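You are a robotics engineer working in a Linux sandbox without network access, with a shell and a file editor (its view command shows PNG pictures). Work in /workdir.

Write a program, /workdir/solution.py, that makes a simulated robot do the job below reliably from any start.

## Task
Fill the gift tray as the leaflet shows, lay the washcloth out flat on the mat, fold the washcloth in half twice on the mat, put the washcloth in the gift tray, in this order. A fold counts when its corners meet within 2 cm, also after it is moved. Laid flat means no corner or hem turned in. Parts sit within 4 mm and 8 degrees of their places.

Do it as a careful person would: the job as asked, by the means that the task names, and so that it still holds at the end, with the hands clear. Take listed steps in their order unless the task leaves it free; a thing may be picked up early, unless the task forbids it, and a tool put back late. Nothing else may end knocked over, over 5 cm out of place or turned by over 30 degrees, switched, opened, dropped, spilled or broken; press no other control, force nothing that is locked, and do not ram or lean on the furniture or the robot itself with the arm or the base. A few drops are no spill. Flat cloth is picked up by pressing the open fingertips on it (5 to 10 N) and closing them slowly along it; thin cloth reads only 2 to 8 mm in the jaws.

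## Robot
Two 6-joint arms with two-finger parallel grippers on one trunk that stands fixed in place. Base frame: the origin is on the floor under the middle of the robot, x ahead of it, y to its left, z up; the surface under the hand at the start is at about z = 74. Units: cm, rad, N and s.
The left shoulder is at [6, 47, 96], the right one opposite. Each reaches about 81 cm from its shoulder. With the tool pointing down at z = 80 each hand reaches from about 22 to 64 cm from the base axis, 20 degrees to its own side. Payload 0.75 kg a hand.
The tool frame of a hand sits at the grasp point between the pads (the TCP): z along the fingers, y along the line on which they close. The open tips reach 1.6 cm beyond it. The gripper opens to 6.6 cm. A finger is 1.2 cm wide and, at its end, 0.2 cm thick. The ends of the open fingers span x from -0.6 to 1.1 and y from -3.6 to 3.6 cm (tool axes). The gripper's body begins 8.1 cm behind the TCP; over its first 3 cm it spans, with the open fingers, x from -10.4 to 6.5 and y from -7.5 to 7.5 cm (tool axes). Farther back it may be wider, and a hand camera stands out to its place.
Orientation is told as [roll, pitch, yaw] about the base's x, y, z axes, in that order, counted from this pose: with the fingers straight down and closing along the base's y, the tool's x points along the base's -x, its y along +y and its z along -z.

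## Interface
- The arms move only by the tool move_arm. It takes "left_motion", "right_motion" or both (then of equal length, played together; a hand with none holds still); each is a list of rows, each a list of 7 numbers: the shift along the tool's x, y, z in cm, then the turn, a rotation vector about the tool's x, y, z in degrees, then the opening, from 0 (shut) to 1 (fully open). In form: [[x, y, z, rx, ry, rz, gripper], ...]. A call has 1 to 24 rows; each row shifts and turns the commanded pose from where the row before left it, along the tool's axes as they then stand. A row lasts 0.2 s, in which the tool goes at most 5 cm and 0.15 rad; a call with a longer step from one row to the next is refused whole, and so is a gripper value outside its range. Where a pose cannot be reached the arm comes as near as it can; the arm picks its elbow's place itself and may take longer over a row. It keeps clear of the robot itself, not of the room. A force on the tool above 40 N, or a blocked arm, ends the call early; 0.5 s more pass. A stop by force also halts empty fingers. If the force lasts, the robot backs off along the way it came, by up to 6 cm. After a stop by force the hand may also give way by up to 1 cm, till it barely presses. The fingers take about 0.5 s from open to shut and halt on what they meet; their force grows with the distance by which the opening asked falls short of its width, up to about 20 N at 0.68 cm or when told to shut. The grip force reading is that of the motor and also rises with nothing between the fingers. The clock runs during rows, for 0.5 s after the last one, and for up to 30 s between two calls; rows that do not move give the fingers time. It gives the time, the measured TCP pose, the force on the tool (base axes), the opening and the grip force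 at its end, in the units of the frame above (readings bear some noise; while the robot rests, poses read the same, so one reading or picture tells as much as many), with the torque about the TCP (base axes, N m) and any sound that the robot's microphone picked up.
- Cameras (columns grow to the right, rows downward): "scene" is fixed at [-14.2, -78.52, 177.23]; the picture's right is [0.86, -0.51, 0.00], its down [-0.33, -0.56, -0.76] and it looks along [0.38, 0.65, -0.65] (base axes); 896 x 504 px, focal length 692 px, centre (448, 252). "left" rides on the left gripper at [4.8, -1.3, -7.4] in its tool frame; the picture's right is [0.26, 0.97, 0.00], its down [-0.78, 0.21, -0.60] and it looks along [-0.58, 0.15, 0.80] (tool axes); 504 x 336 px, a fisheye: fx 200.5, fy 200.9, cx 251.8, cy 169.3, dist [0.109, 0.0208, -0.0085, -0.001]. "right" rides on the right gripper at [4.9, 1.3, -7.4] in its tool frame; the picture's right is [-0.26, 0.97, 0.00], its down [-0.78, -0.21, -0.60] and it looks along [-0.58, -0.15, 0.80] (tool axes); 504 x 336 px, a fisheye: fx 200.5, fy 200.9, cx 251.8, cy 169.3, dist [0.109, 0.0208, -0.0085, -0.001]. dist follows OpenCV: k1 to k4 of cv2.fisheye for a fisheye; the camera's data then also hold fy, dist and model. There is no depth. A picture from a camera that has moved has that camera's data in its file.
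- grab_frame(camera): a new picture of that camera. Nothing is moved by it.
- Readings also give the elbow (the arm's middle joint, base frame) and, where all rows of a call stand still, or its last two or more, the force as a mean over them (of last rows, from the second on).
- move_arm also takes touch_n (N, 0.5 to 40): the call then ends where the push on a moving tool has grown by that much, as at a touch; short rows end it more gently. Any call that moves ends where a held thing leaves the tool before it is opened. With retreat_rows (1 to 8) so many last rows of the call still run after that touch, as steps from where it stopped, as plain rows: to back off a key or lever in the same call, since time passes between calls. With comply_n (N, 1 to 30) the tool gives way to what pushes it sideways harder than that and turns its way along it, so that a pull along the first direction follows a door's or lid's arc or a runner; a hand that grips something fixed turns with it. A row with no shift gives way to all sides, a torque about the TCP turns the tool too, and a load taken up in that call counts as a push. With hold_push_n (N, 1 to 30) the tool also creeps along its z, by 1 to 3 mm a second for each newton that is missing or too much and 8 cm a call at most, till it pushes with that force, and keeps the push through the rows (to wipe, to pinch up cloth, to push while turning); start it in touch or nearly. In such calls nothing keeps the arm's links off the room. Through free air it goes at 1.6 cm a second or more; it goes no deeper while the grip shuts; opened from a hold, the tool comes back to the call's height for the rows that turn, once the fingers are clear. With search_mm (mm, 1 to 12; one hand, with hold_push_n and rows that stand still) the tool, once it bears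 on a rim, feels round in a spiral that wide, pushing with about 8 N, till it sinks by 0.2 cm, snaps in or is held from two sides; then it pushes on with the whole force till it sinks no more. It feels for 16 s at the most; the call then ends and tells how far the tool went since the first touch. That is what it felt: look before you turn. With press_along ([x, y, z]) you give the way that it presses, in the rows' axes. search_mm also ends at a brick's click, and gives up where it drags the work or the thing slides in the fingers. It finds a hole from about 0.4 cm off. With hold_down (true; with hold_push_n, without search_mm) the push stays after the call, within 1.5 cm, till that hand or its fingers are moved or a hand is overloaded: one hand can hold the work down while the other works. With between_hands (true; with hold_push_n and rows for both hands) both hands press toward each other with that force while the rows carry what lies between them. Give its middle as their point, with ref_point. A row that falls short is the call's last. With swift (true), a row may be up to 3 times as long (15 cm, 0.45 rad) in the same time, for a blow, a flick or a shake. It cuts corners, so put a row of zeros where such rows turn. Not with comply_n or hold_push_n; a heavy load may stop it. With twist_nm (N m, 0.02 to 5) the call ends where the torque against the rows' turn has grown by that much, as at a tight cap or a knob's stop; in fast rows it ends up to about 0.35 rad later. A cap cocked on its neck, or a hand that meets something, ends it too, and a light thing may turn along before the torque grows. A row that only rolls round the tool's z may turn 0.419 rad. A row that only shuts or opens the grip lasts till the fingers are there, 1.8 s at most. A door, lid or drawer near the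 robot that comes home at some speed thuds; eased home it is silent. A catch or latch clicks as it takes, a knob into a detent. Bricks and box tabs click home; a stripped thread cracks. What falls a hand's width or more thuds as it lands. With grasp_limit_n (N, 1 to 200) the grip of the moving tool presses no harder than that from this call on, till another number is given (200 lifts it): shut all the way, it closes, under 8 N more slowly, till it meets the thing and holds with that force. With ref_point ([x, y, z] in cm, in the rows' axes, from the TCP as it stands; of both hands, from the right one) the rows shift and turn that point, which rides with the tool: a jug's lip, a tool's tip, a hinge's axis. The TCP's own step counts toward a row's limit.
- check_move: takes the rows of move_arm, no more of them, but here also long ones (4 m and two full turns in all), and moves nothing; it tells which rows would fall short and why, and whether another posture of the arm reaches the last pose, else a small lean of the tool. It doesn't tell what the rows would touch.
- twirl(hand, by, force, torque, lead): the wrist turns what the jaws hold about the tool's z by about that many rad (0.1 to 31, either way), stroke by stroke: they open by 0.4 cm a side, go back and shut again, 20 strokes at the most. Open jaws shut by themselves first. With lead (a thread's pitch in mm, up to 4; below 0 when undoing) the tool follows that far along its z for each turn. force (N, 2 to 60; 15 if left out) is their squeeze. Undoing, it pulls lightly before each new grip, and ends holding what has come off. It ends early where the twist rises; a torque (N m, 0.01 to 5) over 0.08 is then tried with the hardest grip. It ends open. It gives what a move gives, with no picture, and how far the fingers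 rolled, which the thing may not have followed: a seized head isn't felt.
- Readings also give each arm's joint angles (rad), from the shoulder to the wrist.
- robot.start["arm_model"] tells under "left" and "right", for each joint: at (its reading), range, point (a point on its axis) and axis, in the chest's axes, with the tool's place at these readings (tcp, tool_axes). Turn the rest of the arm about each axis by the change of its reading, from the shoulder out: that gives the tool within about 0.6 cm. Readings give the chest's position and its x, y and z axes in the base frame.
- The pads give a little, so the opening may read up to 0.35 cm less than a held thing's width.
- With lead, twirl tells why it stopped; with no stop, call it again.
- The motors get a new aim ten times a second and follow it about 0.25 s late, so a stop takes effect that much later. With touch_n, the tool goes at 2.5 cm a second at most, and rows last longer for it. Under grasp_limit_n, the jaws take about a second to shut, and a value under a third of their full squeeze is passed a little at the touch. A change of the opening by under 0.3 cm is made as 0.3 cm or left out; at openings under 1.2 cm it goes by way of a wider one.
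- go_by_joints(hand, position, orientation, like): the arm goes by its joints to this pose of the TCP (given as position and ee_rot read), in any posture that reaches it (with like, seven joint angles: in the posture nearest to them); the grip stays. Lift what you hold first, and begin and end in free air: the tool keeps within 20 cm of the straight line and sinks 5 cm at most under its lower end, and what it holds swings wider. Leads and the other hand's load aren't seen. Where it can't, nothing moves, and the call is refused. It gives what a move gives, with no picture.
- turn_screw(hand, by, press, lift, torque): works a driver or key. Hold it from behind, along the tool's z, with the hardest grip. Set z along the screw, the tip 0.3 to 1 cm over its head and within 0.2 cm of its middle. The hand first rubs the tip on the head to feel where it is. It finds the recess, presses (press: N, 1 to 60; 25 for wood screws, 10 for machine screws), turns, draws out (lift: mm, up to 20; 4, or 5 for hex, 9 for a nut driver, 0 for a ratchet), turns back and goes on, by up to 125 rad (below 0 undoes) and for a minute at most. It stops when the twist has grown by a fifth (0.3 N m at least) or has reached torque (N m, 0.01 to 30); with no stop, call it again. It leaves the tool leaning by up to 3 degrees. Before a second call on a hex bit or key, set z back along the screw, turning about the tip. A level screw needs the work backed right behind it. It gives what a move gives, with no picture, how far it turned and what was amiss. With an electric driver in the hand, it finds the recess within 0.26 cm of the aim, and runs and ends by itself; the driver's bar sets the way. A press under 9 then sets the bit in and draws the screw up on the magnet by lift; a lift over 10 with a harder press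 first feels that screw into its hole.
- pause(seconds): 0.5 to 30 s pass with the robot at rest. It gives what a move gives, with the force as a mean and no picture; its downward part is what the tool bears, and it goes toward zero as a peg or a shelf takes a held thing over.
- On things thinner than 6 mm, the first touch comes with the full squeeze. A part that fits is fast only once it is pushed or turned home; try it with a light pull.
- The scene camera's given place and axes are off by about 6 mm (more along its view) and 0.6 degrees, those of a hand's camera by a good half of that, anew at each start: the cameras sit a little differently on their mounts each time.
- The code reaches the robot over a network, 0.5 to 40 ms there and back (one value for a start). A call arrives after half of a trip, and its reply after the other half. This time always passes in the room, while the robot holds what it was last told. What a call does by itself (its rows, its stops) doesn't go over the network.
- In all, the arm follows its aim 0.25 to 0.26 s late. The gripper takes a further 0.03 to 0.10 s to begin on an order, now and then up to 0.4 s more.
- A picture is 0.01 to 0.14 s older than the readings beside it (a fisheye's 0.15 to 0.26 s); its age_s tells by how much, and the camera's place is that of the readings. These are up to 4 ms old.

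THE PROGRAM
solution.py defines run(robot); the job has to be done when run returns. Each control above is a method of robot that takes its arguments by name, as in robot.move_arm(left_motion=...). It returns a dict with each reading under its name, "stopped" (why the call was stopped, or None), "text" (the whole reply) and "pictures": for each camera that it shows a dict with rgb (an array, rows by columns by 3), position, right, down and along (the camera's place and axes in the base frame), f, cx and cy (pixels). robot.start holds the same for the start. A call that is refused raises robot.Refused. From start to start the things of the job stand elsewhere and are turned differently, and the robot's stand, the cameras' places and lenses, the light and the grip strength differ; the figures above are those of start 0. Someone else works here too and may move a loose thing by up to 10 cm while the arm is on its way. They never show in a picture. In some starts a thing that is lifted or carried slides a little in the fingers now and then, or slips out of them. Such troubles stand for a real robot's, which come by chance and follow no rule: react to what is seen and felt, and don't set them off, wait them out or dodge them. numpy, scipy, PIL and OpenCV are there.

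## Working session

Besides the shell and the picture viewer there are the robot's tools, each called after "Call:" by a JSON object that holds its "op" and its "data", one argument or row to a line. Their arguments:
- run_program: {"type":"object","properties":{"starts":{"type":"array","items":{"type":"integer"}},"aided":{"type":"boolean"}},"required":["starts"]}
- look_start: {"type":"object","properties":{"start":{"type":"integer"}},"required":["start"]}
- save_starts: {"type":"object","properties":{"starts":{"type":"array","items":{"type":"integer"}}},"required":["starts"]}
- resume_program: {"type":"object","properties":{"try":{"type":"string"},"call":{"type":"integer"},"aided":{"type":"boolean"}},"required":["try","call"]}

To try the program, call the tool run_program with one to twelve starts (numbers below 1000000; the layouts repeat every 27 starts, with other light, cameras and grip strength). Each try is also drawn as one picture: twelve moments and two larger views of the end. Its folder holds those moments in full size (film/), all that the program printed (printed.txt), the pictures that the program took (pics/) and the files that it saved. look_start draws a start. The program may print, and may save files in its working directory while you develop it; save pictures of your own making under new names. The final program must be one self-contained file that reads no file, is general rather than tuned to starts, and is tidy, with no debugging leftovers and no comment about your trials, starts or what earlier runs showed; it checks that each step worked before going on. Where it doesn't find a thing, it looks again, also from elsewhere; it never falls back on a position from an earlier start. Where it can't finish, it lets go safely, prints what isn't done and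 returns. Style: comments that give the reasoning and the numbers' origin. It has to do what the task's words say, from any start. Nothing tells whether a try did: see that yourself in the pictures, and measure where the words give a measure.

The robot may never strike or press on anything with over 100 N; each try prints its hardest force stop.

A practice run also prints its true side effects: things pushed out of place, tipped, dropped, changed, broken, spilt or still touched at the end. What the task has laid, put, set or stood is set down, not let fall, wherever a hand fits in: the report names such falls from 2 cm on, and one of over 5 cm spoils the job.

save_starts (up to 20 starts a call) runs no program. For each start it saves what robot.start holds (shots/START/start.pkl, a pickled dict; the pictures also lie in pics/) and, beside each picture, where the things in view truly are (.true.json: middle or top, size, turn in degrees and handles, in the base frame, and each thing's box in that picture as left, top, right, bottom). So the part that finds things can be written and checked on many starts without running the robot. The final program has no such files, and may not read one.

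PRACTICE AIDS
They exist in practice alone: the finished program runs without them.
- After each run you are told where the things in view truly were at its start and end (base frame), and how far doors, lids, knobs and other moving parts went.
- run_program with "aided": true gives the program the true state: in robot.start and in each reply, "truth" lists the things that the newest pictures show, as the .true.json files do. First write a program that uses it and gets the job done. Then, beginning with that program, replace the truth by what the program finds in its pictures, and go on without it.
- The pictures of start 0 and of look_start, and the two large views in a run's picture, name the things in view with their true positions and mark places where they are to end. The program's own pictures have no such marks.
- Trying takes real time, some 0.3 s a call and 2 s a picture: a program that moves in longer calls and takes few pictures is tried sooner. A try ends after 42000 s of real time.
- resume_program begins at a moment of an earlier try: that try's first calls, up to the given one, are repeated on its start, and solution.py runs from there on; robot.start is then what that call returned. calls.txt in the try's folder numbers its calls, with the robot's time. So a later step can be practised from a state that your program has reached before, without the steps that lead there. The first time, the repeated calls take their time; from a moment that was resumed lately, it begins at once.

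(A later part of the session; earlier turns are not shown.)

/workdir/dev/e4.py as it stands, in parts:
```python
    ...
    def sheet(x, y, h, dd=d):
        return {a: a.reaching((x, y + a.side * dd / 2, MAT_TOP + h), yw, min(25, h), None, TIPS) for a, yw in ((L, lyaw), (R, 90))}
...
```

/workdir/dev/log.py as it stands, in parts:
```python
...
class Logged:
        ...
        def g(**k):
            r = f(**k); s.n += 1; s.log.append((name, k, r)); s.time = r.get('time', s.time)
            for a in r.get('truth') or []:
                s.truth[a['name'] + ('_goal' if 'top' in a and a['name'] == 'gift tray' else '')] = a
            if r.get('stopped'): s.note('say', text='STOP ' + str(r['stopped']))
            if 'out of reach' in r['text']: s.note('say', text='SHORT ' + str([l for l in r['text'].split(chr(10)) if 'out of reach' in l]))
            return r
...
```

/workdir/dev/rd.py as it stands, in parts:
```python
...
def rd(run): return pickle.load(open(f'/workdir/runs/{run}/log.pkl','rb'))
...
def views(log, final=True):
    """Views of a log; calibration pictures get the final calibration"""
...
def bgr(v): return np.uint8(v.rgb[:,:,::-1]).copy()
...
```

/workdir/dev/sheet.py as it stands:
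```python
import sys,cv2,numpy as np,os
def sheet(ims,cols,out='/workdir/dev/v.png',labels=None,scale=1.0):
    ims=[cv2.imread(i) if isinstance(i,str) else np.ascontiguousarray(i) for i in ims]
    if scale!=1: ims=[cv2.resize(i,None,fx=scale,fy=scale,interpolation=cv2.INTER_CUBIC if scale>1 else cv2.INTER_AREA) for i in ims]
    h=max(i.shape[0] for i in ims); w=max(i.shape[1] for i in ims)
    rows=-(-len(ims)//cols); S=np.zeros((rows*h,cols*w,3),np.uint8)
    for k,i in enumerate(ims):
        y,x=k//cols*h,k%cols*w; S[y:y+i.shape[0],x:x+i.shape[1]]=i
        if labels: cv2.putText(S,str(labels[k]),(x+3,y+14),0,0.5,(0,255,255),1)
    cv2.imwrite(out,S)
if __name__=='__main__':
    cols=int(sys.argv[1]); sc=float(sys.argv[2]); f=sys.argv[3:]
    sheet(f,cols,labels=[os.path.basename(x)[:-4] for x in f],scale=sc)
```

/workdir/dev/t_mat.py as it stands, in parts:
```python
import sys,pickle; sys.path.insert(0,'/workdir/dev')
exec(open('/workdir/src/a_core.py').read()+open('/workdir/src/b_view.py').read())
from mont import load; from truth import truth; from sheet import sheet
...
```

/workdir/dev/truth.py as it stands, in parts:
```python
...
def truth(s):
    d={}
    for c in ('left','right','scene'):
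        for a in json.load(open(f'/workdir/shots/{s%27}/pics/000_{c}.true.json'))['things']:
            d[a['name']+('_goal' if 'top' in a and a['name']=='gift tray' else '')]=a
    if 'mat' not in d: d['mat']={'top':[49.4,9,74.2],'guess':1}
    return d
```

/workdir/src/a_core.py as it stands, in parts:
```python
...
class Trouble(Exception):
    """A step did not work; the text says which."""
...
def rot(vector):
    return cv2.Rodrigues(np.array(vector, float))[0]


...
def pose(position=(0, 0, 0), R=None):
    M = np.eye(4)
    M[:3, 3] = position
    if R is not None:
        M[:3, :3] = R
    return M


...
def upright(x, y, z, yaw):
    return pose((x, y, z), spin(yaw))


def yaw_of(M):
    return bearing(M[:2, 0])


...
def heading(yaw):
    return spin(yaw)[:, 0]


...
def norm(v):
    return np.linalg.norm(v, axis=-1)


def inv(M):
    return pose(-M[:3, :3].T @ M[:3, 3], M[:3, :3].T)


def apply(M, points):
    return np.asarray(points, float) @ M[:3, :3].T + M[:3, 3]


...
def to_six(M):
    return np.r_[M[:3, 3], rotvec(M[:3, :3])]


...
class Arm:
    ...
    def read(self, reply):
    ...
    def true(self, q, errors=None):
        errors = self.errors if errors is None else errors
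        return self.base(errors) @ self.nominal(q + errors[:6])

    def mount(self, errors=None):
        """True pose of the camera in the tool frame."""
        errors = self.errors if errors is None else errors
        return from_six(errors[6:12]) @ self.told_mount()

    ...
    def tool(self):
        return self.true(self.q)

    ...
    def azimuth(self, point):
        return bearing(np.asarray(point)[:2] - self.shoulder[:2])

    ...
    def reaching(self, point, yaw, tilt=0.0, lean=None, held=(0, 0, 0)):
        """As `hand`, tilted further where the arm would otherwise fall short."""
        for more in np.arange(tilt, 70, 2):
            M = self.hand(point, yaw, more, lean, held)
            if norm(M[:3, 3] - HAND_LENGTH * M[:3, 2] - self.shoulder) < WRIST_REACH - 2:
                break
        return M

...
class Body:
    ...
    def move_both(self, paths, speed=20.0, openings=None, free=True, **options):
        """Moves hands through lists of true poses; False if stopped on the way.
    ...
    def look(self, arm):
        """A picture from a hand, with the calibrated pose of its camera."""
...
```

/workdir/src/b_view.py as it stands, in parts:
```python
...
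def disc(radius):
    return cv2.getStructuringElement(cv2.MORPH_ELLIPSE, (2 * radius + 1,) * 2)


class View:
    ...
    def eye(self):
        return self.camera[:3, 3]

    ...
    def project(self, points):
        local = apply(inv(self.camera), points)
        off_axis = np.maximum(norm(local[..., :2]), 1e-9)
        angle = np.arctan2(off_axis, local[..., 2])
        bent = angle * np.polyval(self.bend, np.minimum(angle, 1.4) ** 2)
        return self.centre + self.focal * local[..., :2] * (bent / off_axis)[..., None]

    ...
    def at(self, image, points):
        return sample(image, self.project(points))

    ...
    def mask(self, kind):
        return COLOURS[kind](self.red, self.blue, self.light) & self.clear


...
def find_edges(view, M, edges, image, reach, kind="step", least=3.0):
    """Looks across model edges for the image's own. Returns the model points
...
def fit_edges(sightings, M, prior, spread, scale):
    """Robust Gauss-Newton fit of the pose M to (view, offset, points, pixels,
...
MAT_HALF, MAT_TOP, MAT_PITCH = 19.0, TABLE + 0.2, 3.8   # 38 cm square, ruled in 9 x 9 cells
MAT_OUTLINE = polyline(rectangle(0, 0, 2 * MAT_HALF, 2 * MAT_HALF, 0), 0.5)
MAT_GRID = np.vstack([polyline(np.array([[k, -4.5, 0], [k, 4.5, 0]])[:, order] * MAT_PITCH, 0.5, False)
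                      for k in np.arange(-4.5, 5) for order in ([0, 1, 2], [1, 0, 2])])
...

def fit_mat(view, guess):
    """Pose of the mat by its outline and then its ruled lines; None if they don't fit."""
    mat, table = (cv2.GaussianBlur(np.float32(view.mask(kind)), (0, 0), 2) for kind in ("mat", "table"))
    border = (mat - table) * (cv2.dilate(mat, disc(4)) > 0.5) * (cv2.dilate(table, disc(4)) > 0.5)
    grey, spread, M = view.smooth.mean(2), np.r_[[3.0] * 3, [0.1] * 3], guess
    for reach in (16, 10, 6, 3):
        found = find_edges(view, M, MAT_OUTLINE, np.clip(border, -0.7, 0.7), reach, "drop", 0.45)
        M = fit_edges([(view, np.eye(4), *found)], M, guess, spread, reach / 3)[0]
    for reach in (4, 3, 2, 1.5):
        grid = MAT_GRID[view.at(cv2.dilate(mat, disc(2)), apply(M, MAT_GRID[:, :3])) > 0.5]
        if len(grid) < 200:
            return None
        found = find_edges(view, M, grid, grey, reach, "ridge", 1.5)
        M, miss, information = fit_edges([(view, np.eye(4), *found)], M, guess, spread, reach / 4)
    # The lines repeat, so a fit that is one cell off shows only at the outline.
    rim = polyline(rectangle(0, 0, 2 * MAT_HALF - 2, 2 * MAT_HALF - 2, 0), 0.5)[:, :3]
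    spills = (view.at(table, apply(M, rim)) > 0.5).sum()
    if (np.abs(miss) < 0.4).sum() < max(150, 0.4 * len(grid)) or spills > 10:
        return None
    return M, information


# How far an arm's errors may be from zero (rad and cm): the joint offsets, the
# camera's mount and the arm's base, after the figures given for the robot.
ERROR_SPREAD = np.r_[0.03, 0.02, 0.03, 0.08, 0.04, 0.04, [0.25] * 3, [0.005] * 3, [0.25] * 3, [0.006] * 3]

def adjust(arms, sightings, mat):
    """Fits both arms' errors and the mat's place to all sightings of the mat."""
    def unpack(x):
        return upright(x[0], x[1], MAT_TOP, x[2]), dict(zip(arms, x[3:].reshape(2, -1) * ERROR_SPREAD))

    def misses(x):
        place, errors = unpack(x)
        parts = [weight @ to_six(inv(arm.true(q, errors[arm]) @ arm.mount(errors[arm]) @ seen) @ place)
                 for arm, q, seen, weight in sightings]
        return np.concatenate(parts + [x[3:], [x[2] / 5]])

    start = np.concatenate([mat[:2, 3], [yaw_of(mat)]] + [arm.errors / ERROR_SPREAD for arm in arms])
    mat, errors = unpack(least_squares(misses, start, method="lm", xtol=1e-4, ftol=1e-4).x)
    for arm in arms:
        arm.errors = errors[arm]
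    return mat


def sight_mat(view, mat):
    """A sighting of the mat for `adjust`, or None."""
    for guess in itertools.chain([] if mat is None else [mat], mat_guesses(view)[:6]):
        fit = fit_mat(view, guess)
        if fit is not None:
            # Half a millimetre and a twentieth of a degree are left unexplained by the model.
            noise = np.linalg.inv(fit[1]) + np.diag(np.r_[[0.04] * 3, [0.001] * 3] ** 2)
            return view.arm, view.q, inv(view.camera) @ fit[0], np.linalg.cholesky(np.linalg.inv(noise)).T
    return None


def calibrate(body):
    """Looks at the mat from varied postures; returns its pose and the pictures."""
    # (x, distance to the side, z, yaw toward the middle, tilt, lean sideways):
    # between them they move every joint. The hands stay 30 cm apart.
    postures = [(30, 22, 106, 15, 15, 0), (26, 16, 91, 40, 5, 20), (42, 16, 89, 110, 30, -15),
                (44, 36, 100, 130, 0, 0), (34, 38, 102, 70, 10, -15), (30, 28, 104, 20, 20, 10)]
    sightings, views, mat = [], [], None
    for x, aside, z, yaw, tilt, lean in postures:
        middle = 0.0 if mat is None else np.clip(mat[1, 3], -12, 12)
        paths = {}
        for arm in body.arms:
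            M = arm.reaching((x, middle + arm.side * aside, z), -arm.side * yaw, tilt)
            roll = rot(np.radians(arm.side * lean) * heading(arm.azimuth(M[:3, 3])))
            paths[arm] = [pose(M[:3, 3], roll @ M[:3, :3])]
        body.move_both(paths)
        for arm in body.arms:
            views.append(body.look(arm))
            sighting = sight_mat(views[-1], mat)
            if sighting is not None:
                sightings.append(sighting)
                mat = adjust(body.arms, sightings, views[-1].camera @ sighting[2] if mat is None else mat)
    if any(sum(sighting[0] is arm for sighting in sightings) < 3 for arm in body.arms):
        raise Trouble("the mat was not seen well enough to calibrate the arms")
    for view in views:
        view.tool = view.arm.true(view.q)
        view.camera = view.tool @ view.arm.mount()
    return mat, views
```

View /workdir/dev/v.png

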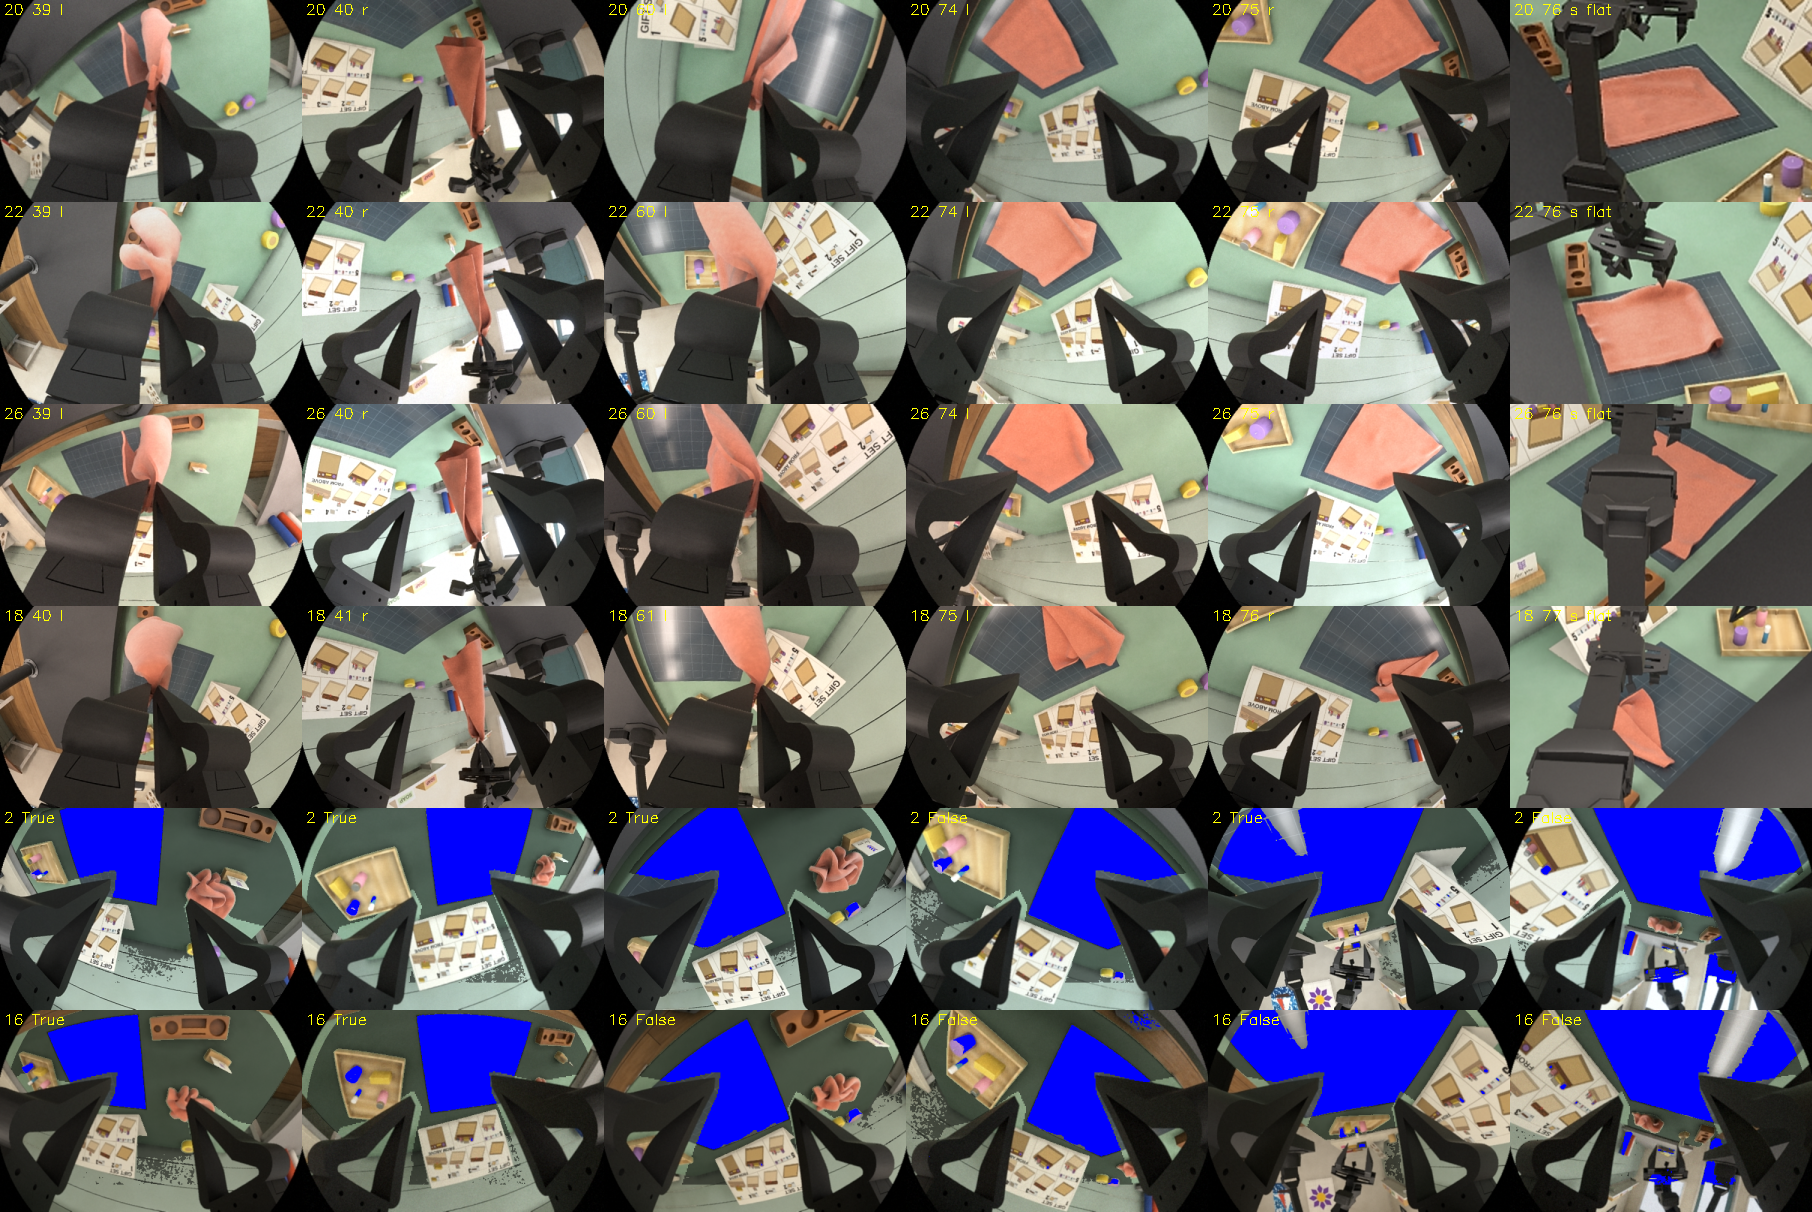

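```bash
cd /workdir; cat > /tmp/a.py <<'EOF'
exec(open('/workdir/dev/rd.py').read())
src=open('/workdir/src/b_view.py').read(); f=src[src.index('def fit_mat'):src.index('# How far an arm')].replace("    if (np.abs(miss) < 0.4)","    DBG.append(((np.abs(miss)<0.4).sum(),len(grid),spills,M))\n    if (np.abs(miss) < 0.4)")
exec(f); ims=[]
for s in (2,16):
    log=rd(f'006_start{s}'); V=views(log)
    for i,v in enumerate(V[:12]):
        DBG=[]; ok=sight_mat(v,None) is not None
        print(s,i,ok,[tuple(map(int,d[:3])) for d in DBG])
        if not ok and DBG:
            im=bgr(v); im=np.uint8(np.clip(im*1.8,0,255))
            for p in v.project(apply(max(DBG,key=lambda d:d[0])[3],MAT_GRID[::2,:3])): cv2.circle(im,tuple(np.int32(p.round()).tolist()),0,(0,0,255),-1)
            ims.append(im[:200])
sheet(ims[:9],3,scale=1.2)
EOF
python /tmp/a.py
```

```text
2 0 True [(951, 1138, 0)]
2 1 True [(892, 1201, 0)]
2 2 True [(657, 859, 0)]
2 3 False [(565, 889, 13), (563, 889, 13), (563, 888, 13), (564, 888, 13), (148, 968, 0), (565, 888, 12)]
2 4 True [(129, 1074, 10), (777, 946, 6)]
2 5 False [(102, 1101, 0), (114, 1115, 0), (129, 1015, 28), (138, 1150, 30), (590, 949, 16), (94, 1114, 5)]
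2 6 True [(673, 901, 1)]
2 7 False [(303, 781, 11), (301, 781, 12), (112, 980, 46), (85, 987, 0), (305, 781, 11), (308, 782, 12)]
2 8 False [(729, 994, 27), (732, 994, 28), (726, 994, 27), (730, 994, 27), (727, 994, 26), (727, 994, 27)]
2 9 False [(466, 944, 25), (465, 944, 25), (468, 944, 25), (466, 944, 25), (465, 944, 25), (465, 944, 25)]
2 10 True [(871, 1072, 0)]
2 11 True [(710, 1021, 0)]
16 0 True [(747, 1008, 0)]
16 1 True [(770, 1227, 0)]
16 2 False [(539, 945, 25), (539, 945, 25), (539, 945, 25), (539, 945, 25), (539, 945, 25), (539, 945, 26)]
16 3 False [(499, 938, 16), (498, 938, 16), (501, 938, 16), (500, 938, 16), (496, 938, 16), (498, 938, 16)]
16 4 False [(773, 1139, 13), (701, 1089, 71), (776, 1139, 13), (410, 1203, 71), (134, 1329, 70), (776, 1139, 13)]
16 5 False [(141, 1148, 0), (135, 1258, 0), (101, 1167, 0), (156, 1226, 0), (102, 1200, 14), (60, 1040, 0)]
16 6 True [(497, 808, 6)]
16 7 False [(180, 700, 0), (178, 700, 0), (178, 700, 0), (181, 700, 0), (179, 700, 0), (178, 700, 0)]
16 8 False [(667, 1158, 51), (666, 1158, 51), (664, 1158, 52), (667, 1158, 51), (667, 1158, 52), (193, 1321, 0)]
16 9 False [(328, 1023, 46), (333, 1023, 45), (327, 1023, 44), (327, 1023, 44), (331, 1023, 44), (331, 1024, 39)]
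16 10 True [(834, 1090, 0)]
16 11 True [(646, 1007, 0)]
```

View /workdir/dev/v.png

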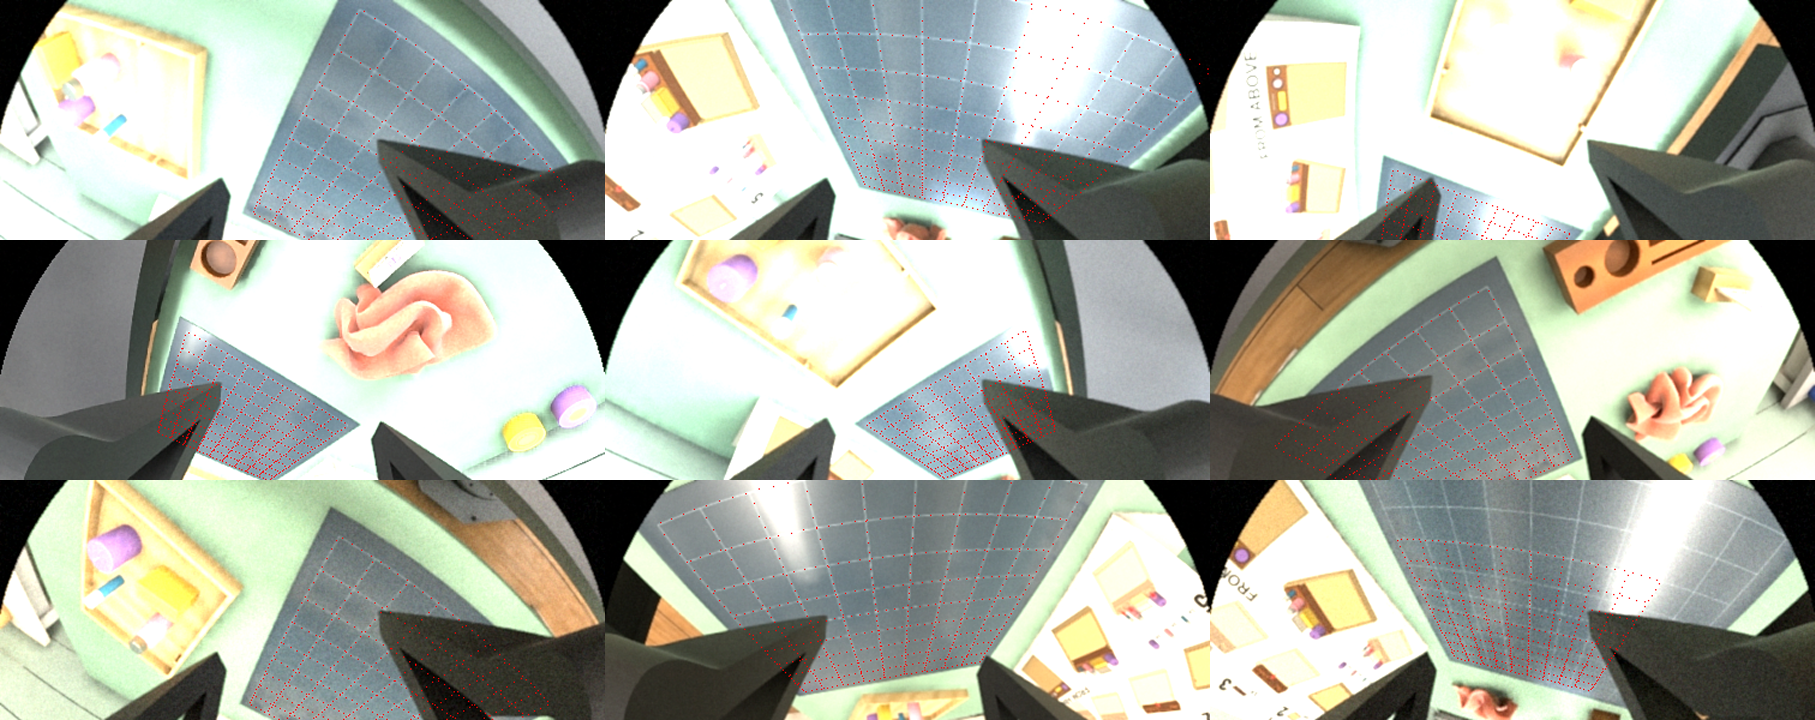

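```bash
cd /workdir; python - <<'EOF'
s=open('src/b_view.py').read()
old=s[s.index("def fit_mat"):s.index("# How far an arm's errors")]
new='''def fit_mat(view, guess):
    """Pose of the mat by its outline and then its ruled lines; None if they don't fit."""
    mat, table = (cv2.GaussianBlur(np.float32(view.mask(kind)), (0, 0), 2) for kind in ("mat", "table"))
    border = (mat - table) * (cv2.dilate(mat, disc(4)) > 0.5) * (cv2.dilate(table, disc(4)) > 0.5)
    grey, spread, M = view.smooth.mean(2), np.r_[[3.0] * 3, [0.1] * 3], guess
    for reach in (16, 10, 6, 3):
        found = find_edges(view, M, MAT_OUTLINE, np.clip(border, -0.7, 0.7), reach, "drop", 0.45)
        M = fit_edges([(view, np.eye(4), *found)], M, guess, spread, reach / 3)[0]
    for reach in (6, 4, 3, 2, 1.5):
        grid = MAT_GRID[view.at(cv2.dilate(mat, disc(2)), apply(M, MAT_GRID[:, :3])) > 0.5]
        if len(grid) < 200:
            return None
        found = find_edges(view, M, grid, grey, reach, "ridge", 1.5)
        M, miss, information = fit_edges([(view, np.eye(4), *found)], M, guess, spread, reach / 4)
    # Lines that don't fit agree by chance at a seventh of their points. They repeat,
    # so a fit that is one cell off shows only at the outline, half a cell each way.
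    inside, outside = (apply(M, MAT_OUTLINE[:, :3] * share) for share in (0.88, 1.12))
    spills = (view.at(table, inside) > 0.7).sum() + (view.at(mat, outside) > 0.7).sum()
    if (np.abs(miss) < 0.4).sum() < max(150, 0.3 * len(grid)) or spills > 25:
        return None
    return M, information


'''
s=s.replace(old,new)
old=s[s.index("def adjust"):s.index("def sight_mat")]
new='''def adjust(arms, sightings, mat):
    """Fits both arms' errors and the mat's place to all sightings of the mat.
    Returns the place, and each sighting's miss in standard deviations."""
    def unpack(x):
        return upright(x[0], x[1], MAT_TOP, x[2]), dict(zip(arms, x[3:].reshape(2, -1) * ERROR_SPREAD))

    def misses(x):
        place, errors = unpack(x)
        parts = [weight @ to_six(inv(arm.true(q, errors[arm]) @ arm.mount(errors[arm]) @ seen) @ place)
                 for arm, q, seen, weight in sightings]
        return np.concatenate(parts + [x[3:], [x[2] / 5]])

    start = np.concatenate([mat[:2, 3], [yaw_of(mat)]] + [arm.errors / ERROR_SPREAD for arm in arms])
    fit = least_squares(misses, start, method="lm", xtol=1e-4, ftol=1e-4)
    mat, errors = unpack(fit.x)
    for arm in arms:
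        arm.errors = errors[arm]
    return mat, norm(fit.fun[:6 * len(sightings)].reshape(-1, 6))


'''
s=s.replace(old,new)
old=s[s.index("def calibrate"):]
new='''def calibrate(body):
    """Looks at the mat from varied postures; returns its pose and the pictures."""
    # (x, distance to the side, z, yaw toward the middle, tilt, lean sideways):
    # between them they move every joint. The hands stay 30 cm apart. The last
    # three serve only where glare or things on the mat spoilt earlier pictures.
    postures = [(30, 22, 106, 15, 15, 0), (27, 16, 92, 40, 5, 20), (42, 16, 91, 110, 30, -15),
                (44, 30, 100, 130, 0, 0), (34, 32, 102, 70, 10, -15), (30, 26, 104, 20, 20, 10),
                (38, 17, 98, 60, 20, 0), (28, 18, 98, -10, 10, -10), (44, 18, 100, 150, 15, 10)]
    sightings, views, mat = [], [], None
    for x, aside, z, yaw, tilt, lean in postures:
        middle = 0.0 if mat is None else np.clip(mat[1, 3], -12, 12)
        paths = {}
        for arm in body.arms:
            M = arm.reaching((x, middle + arm.side * aside, z), -arm.side * yaw, tilt)
            roll = rot(np.radians(arm.side * lean) * heading(arm.azimuth(M[:3, 3])))
            paths[arm] = [pose(M[:3, 3], roll @ M[:3, :3])]
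        body.move_both(paths)
        for arm in body.arms:
            views.append(body.look(arm))
            sighting = sight_mat(views[-1], mat)
            if sighting is not None:
                sightings.append(sighting)
                mat, misses = adjust(body.arms, sightings, views[-1].camera @ sighting[2] if mat is None else mat)
                if misses.max() > 8:
                    del sightings[misses.argmax()]
                    mat, _ = adjust(body.arms, sightings, mat)
        fewest = min(sum(sighting[0] is arm for sighting in sightings) for arm in body.arms)
        if fewest >= 6:
            break
    if fewest < 3:
        raise Trouble("the mat was not seen well enough to calibrate the arms")
    for view in views:
        view.tool = view.arm.true(view.q)
        view.camera = view.tool @ view.arm.mount()
    return mat, views
'''
s=s.replace(old,new)
open('src/b_view.py','w').write(s)
EOF
cat > dev/t_cal.py <<'EOF'
exec(open('/workdir/dev/rd.py').read())
np.set_printoptions(precision=1)
for run in sys.argv[1:]:
    log=rd(run); V=views(log,False)[:12]; arms=[V[0].arm,V[1].arm]
    for a in arms: a.errors=np.zeros(18)
    S=[];mat=None;o=''
    for v in V:
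        v.camera=v.arm.true(v.q)@v.arm.mount(); g=sight_mat(v,mat); o+='.' if g else 'X'
        if g: S.append(g); mat,m=adjust(arms,S,v.camera@g[2] if mat is None else mat)
    print(run,o,mat[:2,3]-V[0].truth['mat']['top'][:2] if 'mat' in V[0].truth else '',m, max(np.abs(a.errors/ERROR_SPREAD).max() for a in arms).round(1))
EOF
python dev/t_cal.py $(ls runs | grep '^00[56]')
```

```text
005_start0 ............ [ 0.2 -0.5] [1.4 1.8 0.9 0.8 1.4 0.1 1.5 1.7 0.9 1.2 1.7 0.9] 3.6
005_start3 ............ [ 0.3 -0.5] [1.6 0.8 0.3 0.7 0.7 0.5 1.4 1.9 1.3 1.1 1.8 0.8] 2.1
006_start1 ............ [-0.1 -0.5] [1.6 1.2 1.1 0.9 1.1 0.9 1.7 1.8 2.2 1.8 1.1 1.3] 2.0
006_start13 ............ [-0.3 -0.6] [1.3 0.5 1.2 1.3 1.7 1.1 1.3 1.5 0.9 1.2 1.4 1.3] 1.9
006_start16 .......X.... [ 0.1 -0. ] [2.2 1.1 0.7 1.  1.  0.9 1.3 2.4 0.7 1.9 0.6] 1.6
006_start18 ............ [-0.1  0.1] [1.2 0.9 1.  0.5 1.  0.3 1.8 2.  1.7 1.  0.9 1.5] 1.7
006_start2 ............ [0.1 0.2] [1.3 1.  1.1 0.7 1.8 1.2 2.1 2.  1.3 1.4 1.3 0.8] 1.6
006_start20 ............ [ 0.1 -0.1] [1.5 0.8 1.2 0.8 1.2 0.4 1.2 1.5 0.8 1.3 1.4 0.7] 1.3
006_start22 ............ [-0.5  0.1] [0.4 0.8 1.  1.  1.6 1.1 2.1 1.6 1.4 1.4 1.3 1.3] 1.5
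006_start26 ............ [0.3 0.2] [1.  1.5 0.7 0.6 1.1 0.8 1.9 2.4 1.7 0.9 1.1 2.1] 2.2
```

```bash
cd /workdir; cat > /tmp/a.py <<'EOF'
exec(open('/workdir/dev/rd.py').read())
V=views(rd('005_start3'))
for v in V[:2]:
    print(v.arm.name, 'rows: ahead angle, cols: lateral -70..70 step 5')
    for a in range(-35,70,5):
        A=np.radians(a); B=np.radians(np.arange(-70,71,5))
        d=np.c_[-np.sin(A)+0*B,np.sin(B)*np.cos(A),np.cos(B)*np.cos(A)]@v.tool[:3,:3].T
        print('%4d'%a,''.join('#' if c>0.9 else '.' for c in v.at(v.clear,v.eye+20*d)))
EOF
python /tmp/a.py
```

```text
left rows: ahead angle, cols: lateral -70..70 step 5
 -35 .............................
 -30 .............................
 -25 .............................
 -20 .....................#.......
 -15 ...................#####.....
 -10 ................#########....
  -5 ............###############..
   0 ......######################.
   5 .....#######################.
  10 ....#########################
  15 ....#######################.#
  20 ....################...##....
  25 ............########.........
  30 ............########.........
  35 ...........##########........
  40 ...........###########.......
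  45 ..........##############.....
  50 .........################....
  55 ........##################...
  60 ......##################.....
  65 ....##################.......
right rows: ahead angle, cols: lateral -70..70 step 5
 -35 .............................
 -30 .............................
 -25 .............................
 -20 .............................
 -15 .....#####...................
 -10 ....#########................
  -5 ...##############............
   0 ..#####################......
   5 .#######################.....
  10 #########################....
  15 #########################....
  20 .....##..###############.#...
  25 .........########............
  30 .........########............
  35 ........#########............
  40 .......###########...........
  45 .....#############...........
  50 ....###############..........
  55 ...#################.........
  60 .....################........
  65 .......################......
```

```bash
cd /workdir && ls -la . src dev runs | head -120
```

```text
.:
total 80
drwxr-xr-x  8 agent agent  4096 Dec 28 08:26 .
drwxr-xr-x 22 root  root   4096 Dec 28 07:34 ..
drwxr-xr-x  2 agent agent  4096 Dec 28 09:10 dev
drwxr-xr-x  2 agent agent  4096 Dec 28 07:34 pics
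drwxr-xr-x 16 agent agent  4096 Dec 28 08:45 runs
drwxr-xr-x 42 agent agent  4096 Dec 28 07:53 shots
-rw-r--r--  1 agent agent 42121 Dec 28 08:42 solution.py
drwxr-xr-x  2 agent agent  4096 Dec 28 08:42 src
drwxr-xr-x  3 agent agent  4096 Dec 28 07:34 start0

dev:
total 23956
drwxr-xr-x 2 agent agent    4096 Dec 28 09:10 .
drwxr-xr-x 8 agent agent    4096 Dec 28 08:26 ..
-rw-r--r-- 1 agent agent    3224 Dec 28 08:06 cal1.py
-rw-r--r-- 1 agent agent   33107 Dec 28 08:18 cal2.pkl
-rw-r--r-- 1 agent agent     789 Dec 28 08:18 cal2.py
-rw-r--r-- 1 agent agent    1415 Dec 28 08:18 cal3.py
-rw-r--r-- 1 agent agent    2287 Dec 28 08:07 e2.py
-rw-r--r-- 1 agent agent    2343 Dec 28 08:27 e3.py
-rw-r--r-- 1 agent agent    7563 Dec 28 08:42 e4.py
-rw-r--r-- 1 agent agent    3085 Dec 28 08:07 explib.py
-rw-r--r-- 1 agent agent    2264 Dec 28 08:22 fing.py
-rw-r--r-- 1 agent agent    3441 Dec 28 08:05 geo.py
-rw-r--r-- 1 agent agent    2125 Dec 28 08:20 lay.py
-rw-r--r-- 1 agent agent    1993 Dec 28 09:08 log.py
-rw-r--r-- 1 agent agent 4156320 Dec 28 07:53 m0.png
-rw-r--r-- 1 agent agent 4169337 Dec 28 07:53 m12.png
-rw-r--r-- 1 agent agent 4022237 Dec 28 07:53 m18.png
-rw-r--r-- 1 agent agent 4098342 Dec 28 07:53 m24.png
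-rw-r--r-- 1 agent agent 4119469 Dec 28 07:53 m6.png
-rw-r--r-- 1 agent agent    2174 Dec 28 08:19 meas.py
-rw-r--r-- 1 agent agent    2087 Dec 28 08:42 mock.py
-rw-r--r-- 1 agent agent     464 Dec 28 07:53 mont.py
-rw-r--r-- 1 agent agent    2925 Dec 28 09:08 rd.py
-rw-r--r-- 1 agent agent     817 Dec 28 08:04 sheet.py
-rw-r--r-- 1 agent agent     574 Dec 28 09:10 t_cal.py
-rw-r--r-- 1 agent agent     865 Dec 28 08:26 t_mat.py
-rw-r--r-- 1 agent agent     330 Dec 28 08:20 truth.py
-rw-r--r-- 1 agent agent 1818994 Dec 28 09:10 v.png
-rw-r--r-- 1 agent agent 2005039 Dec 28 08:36 v1.png
-rw-r--r-- 1 agent agent    1648 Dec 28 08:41 xc.py

runs:
total 64
drwxr-xr-x 16 agent agent 4096 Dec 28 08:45 .
drwxr-xr-x  8 agent agent 4096 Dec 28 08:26 ..
drwxr-xr-x  4 agent agent 4096 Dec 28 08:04 003_start0
drwxr-xr-x  4 agent agent 4096 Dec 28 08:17 004_start15
drwxr-xr-x  4 agent agent 4096 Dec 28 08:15 004_start16
drwxr-xr-x  4 agent agent 4096 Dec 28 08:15 004_start2
drwxr-xr-x  4 agent agent 4096 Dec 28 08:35 005_start0
drwxr-xr-x  4 agent agent 4096 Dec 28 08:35 005_start3
drwxr-xr-x  4 agent agent 4096 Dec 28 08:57 006_start1
drwxr-xr-x  4 agent agent 4096 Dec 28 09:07 006_start13
drwxr-xr-x  4 agent agent 4096 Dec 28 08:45 006_start16
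drwxr-xr-x  4 agent agent 4096 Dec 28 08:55 006_start18
drwxr-xr-x  4 agent agent 4096 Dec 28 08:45 006_start2
drwxr-xr-x  4 agent agent 4096 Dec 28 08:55 006_start20
drwxr-xr-x  4 agent agent 4096 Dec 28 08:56 006_start22
drwxr-xr-x  4 agent agent 4096 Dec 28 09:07 006_start26

src:
total 40
drwxr-xr-x 2 agent agent  4096 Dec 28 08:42 .
drwxr-xr-x 8 agent agent  4096 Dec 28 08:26 ..
-rw-r--r-- 1 agent agent 15837 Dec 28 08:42 a_core.py
-rw-r--r-- 1 agent agent 15905 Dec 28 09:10 b_view.py
```

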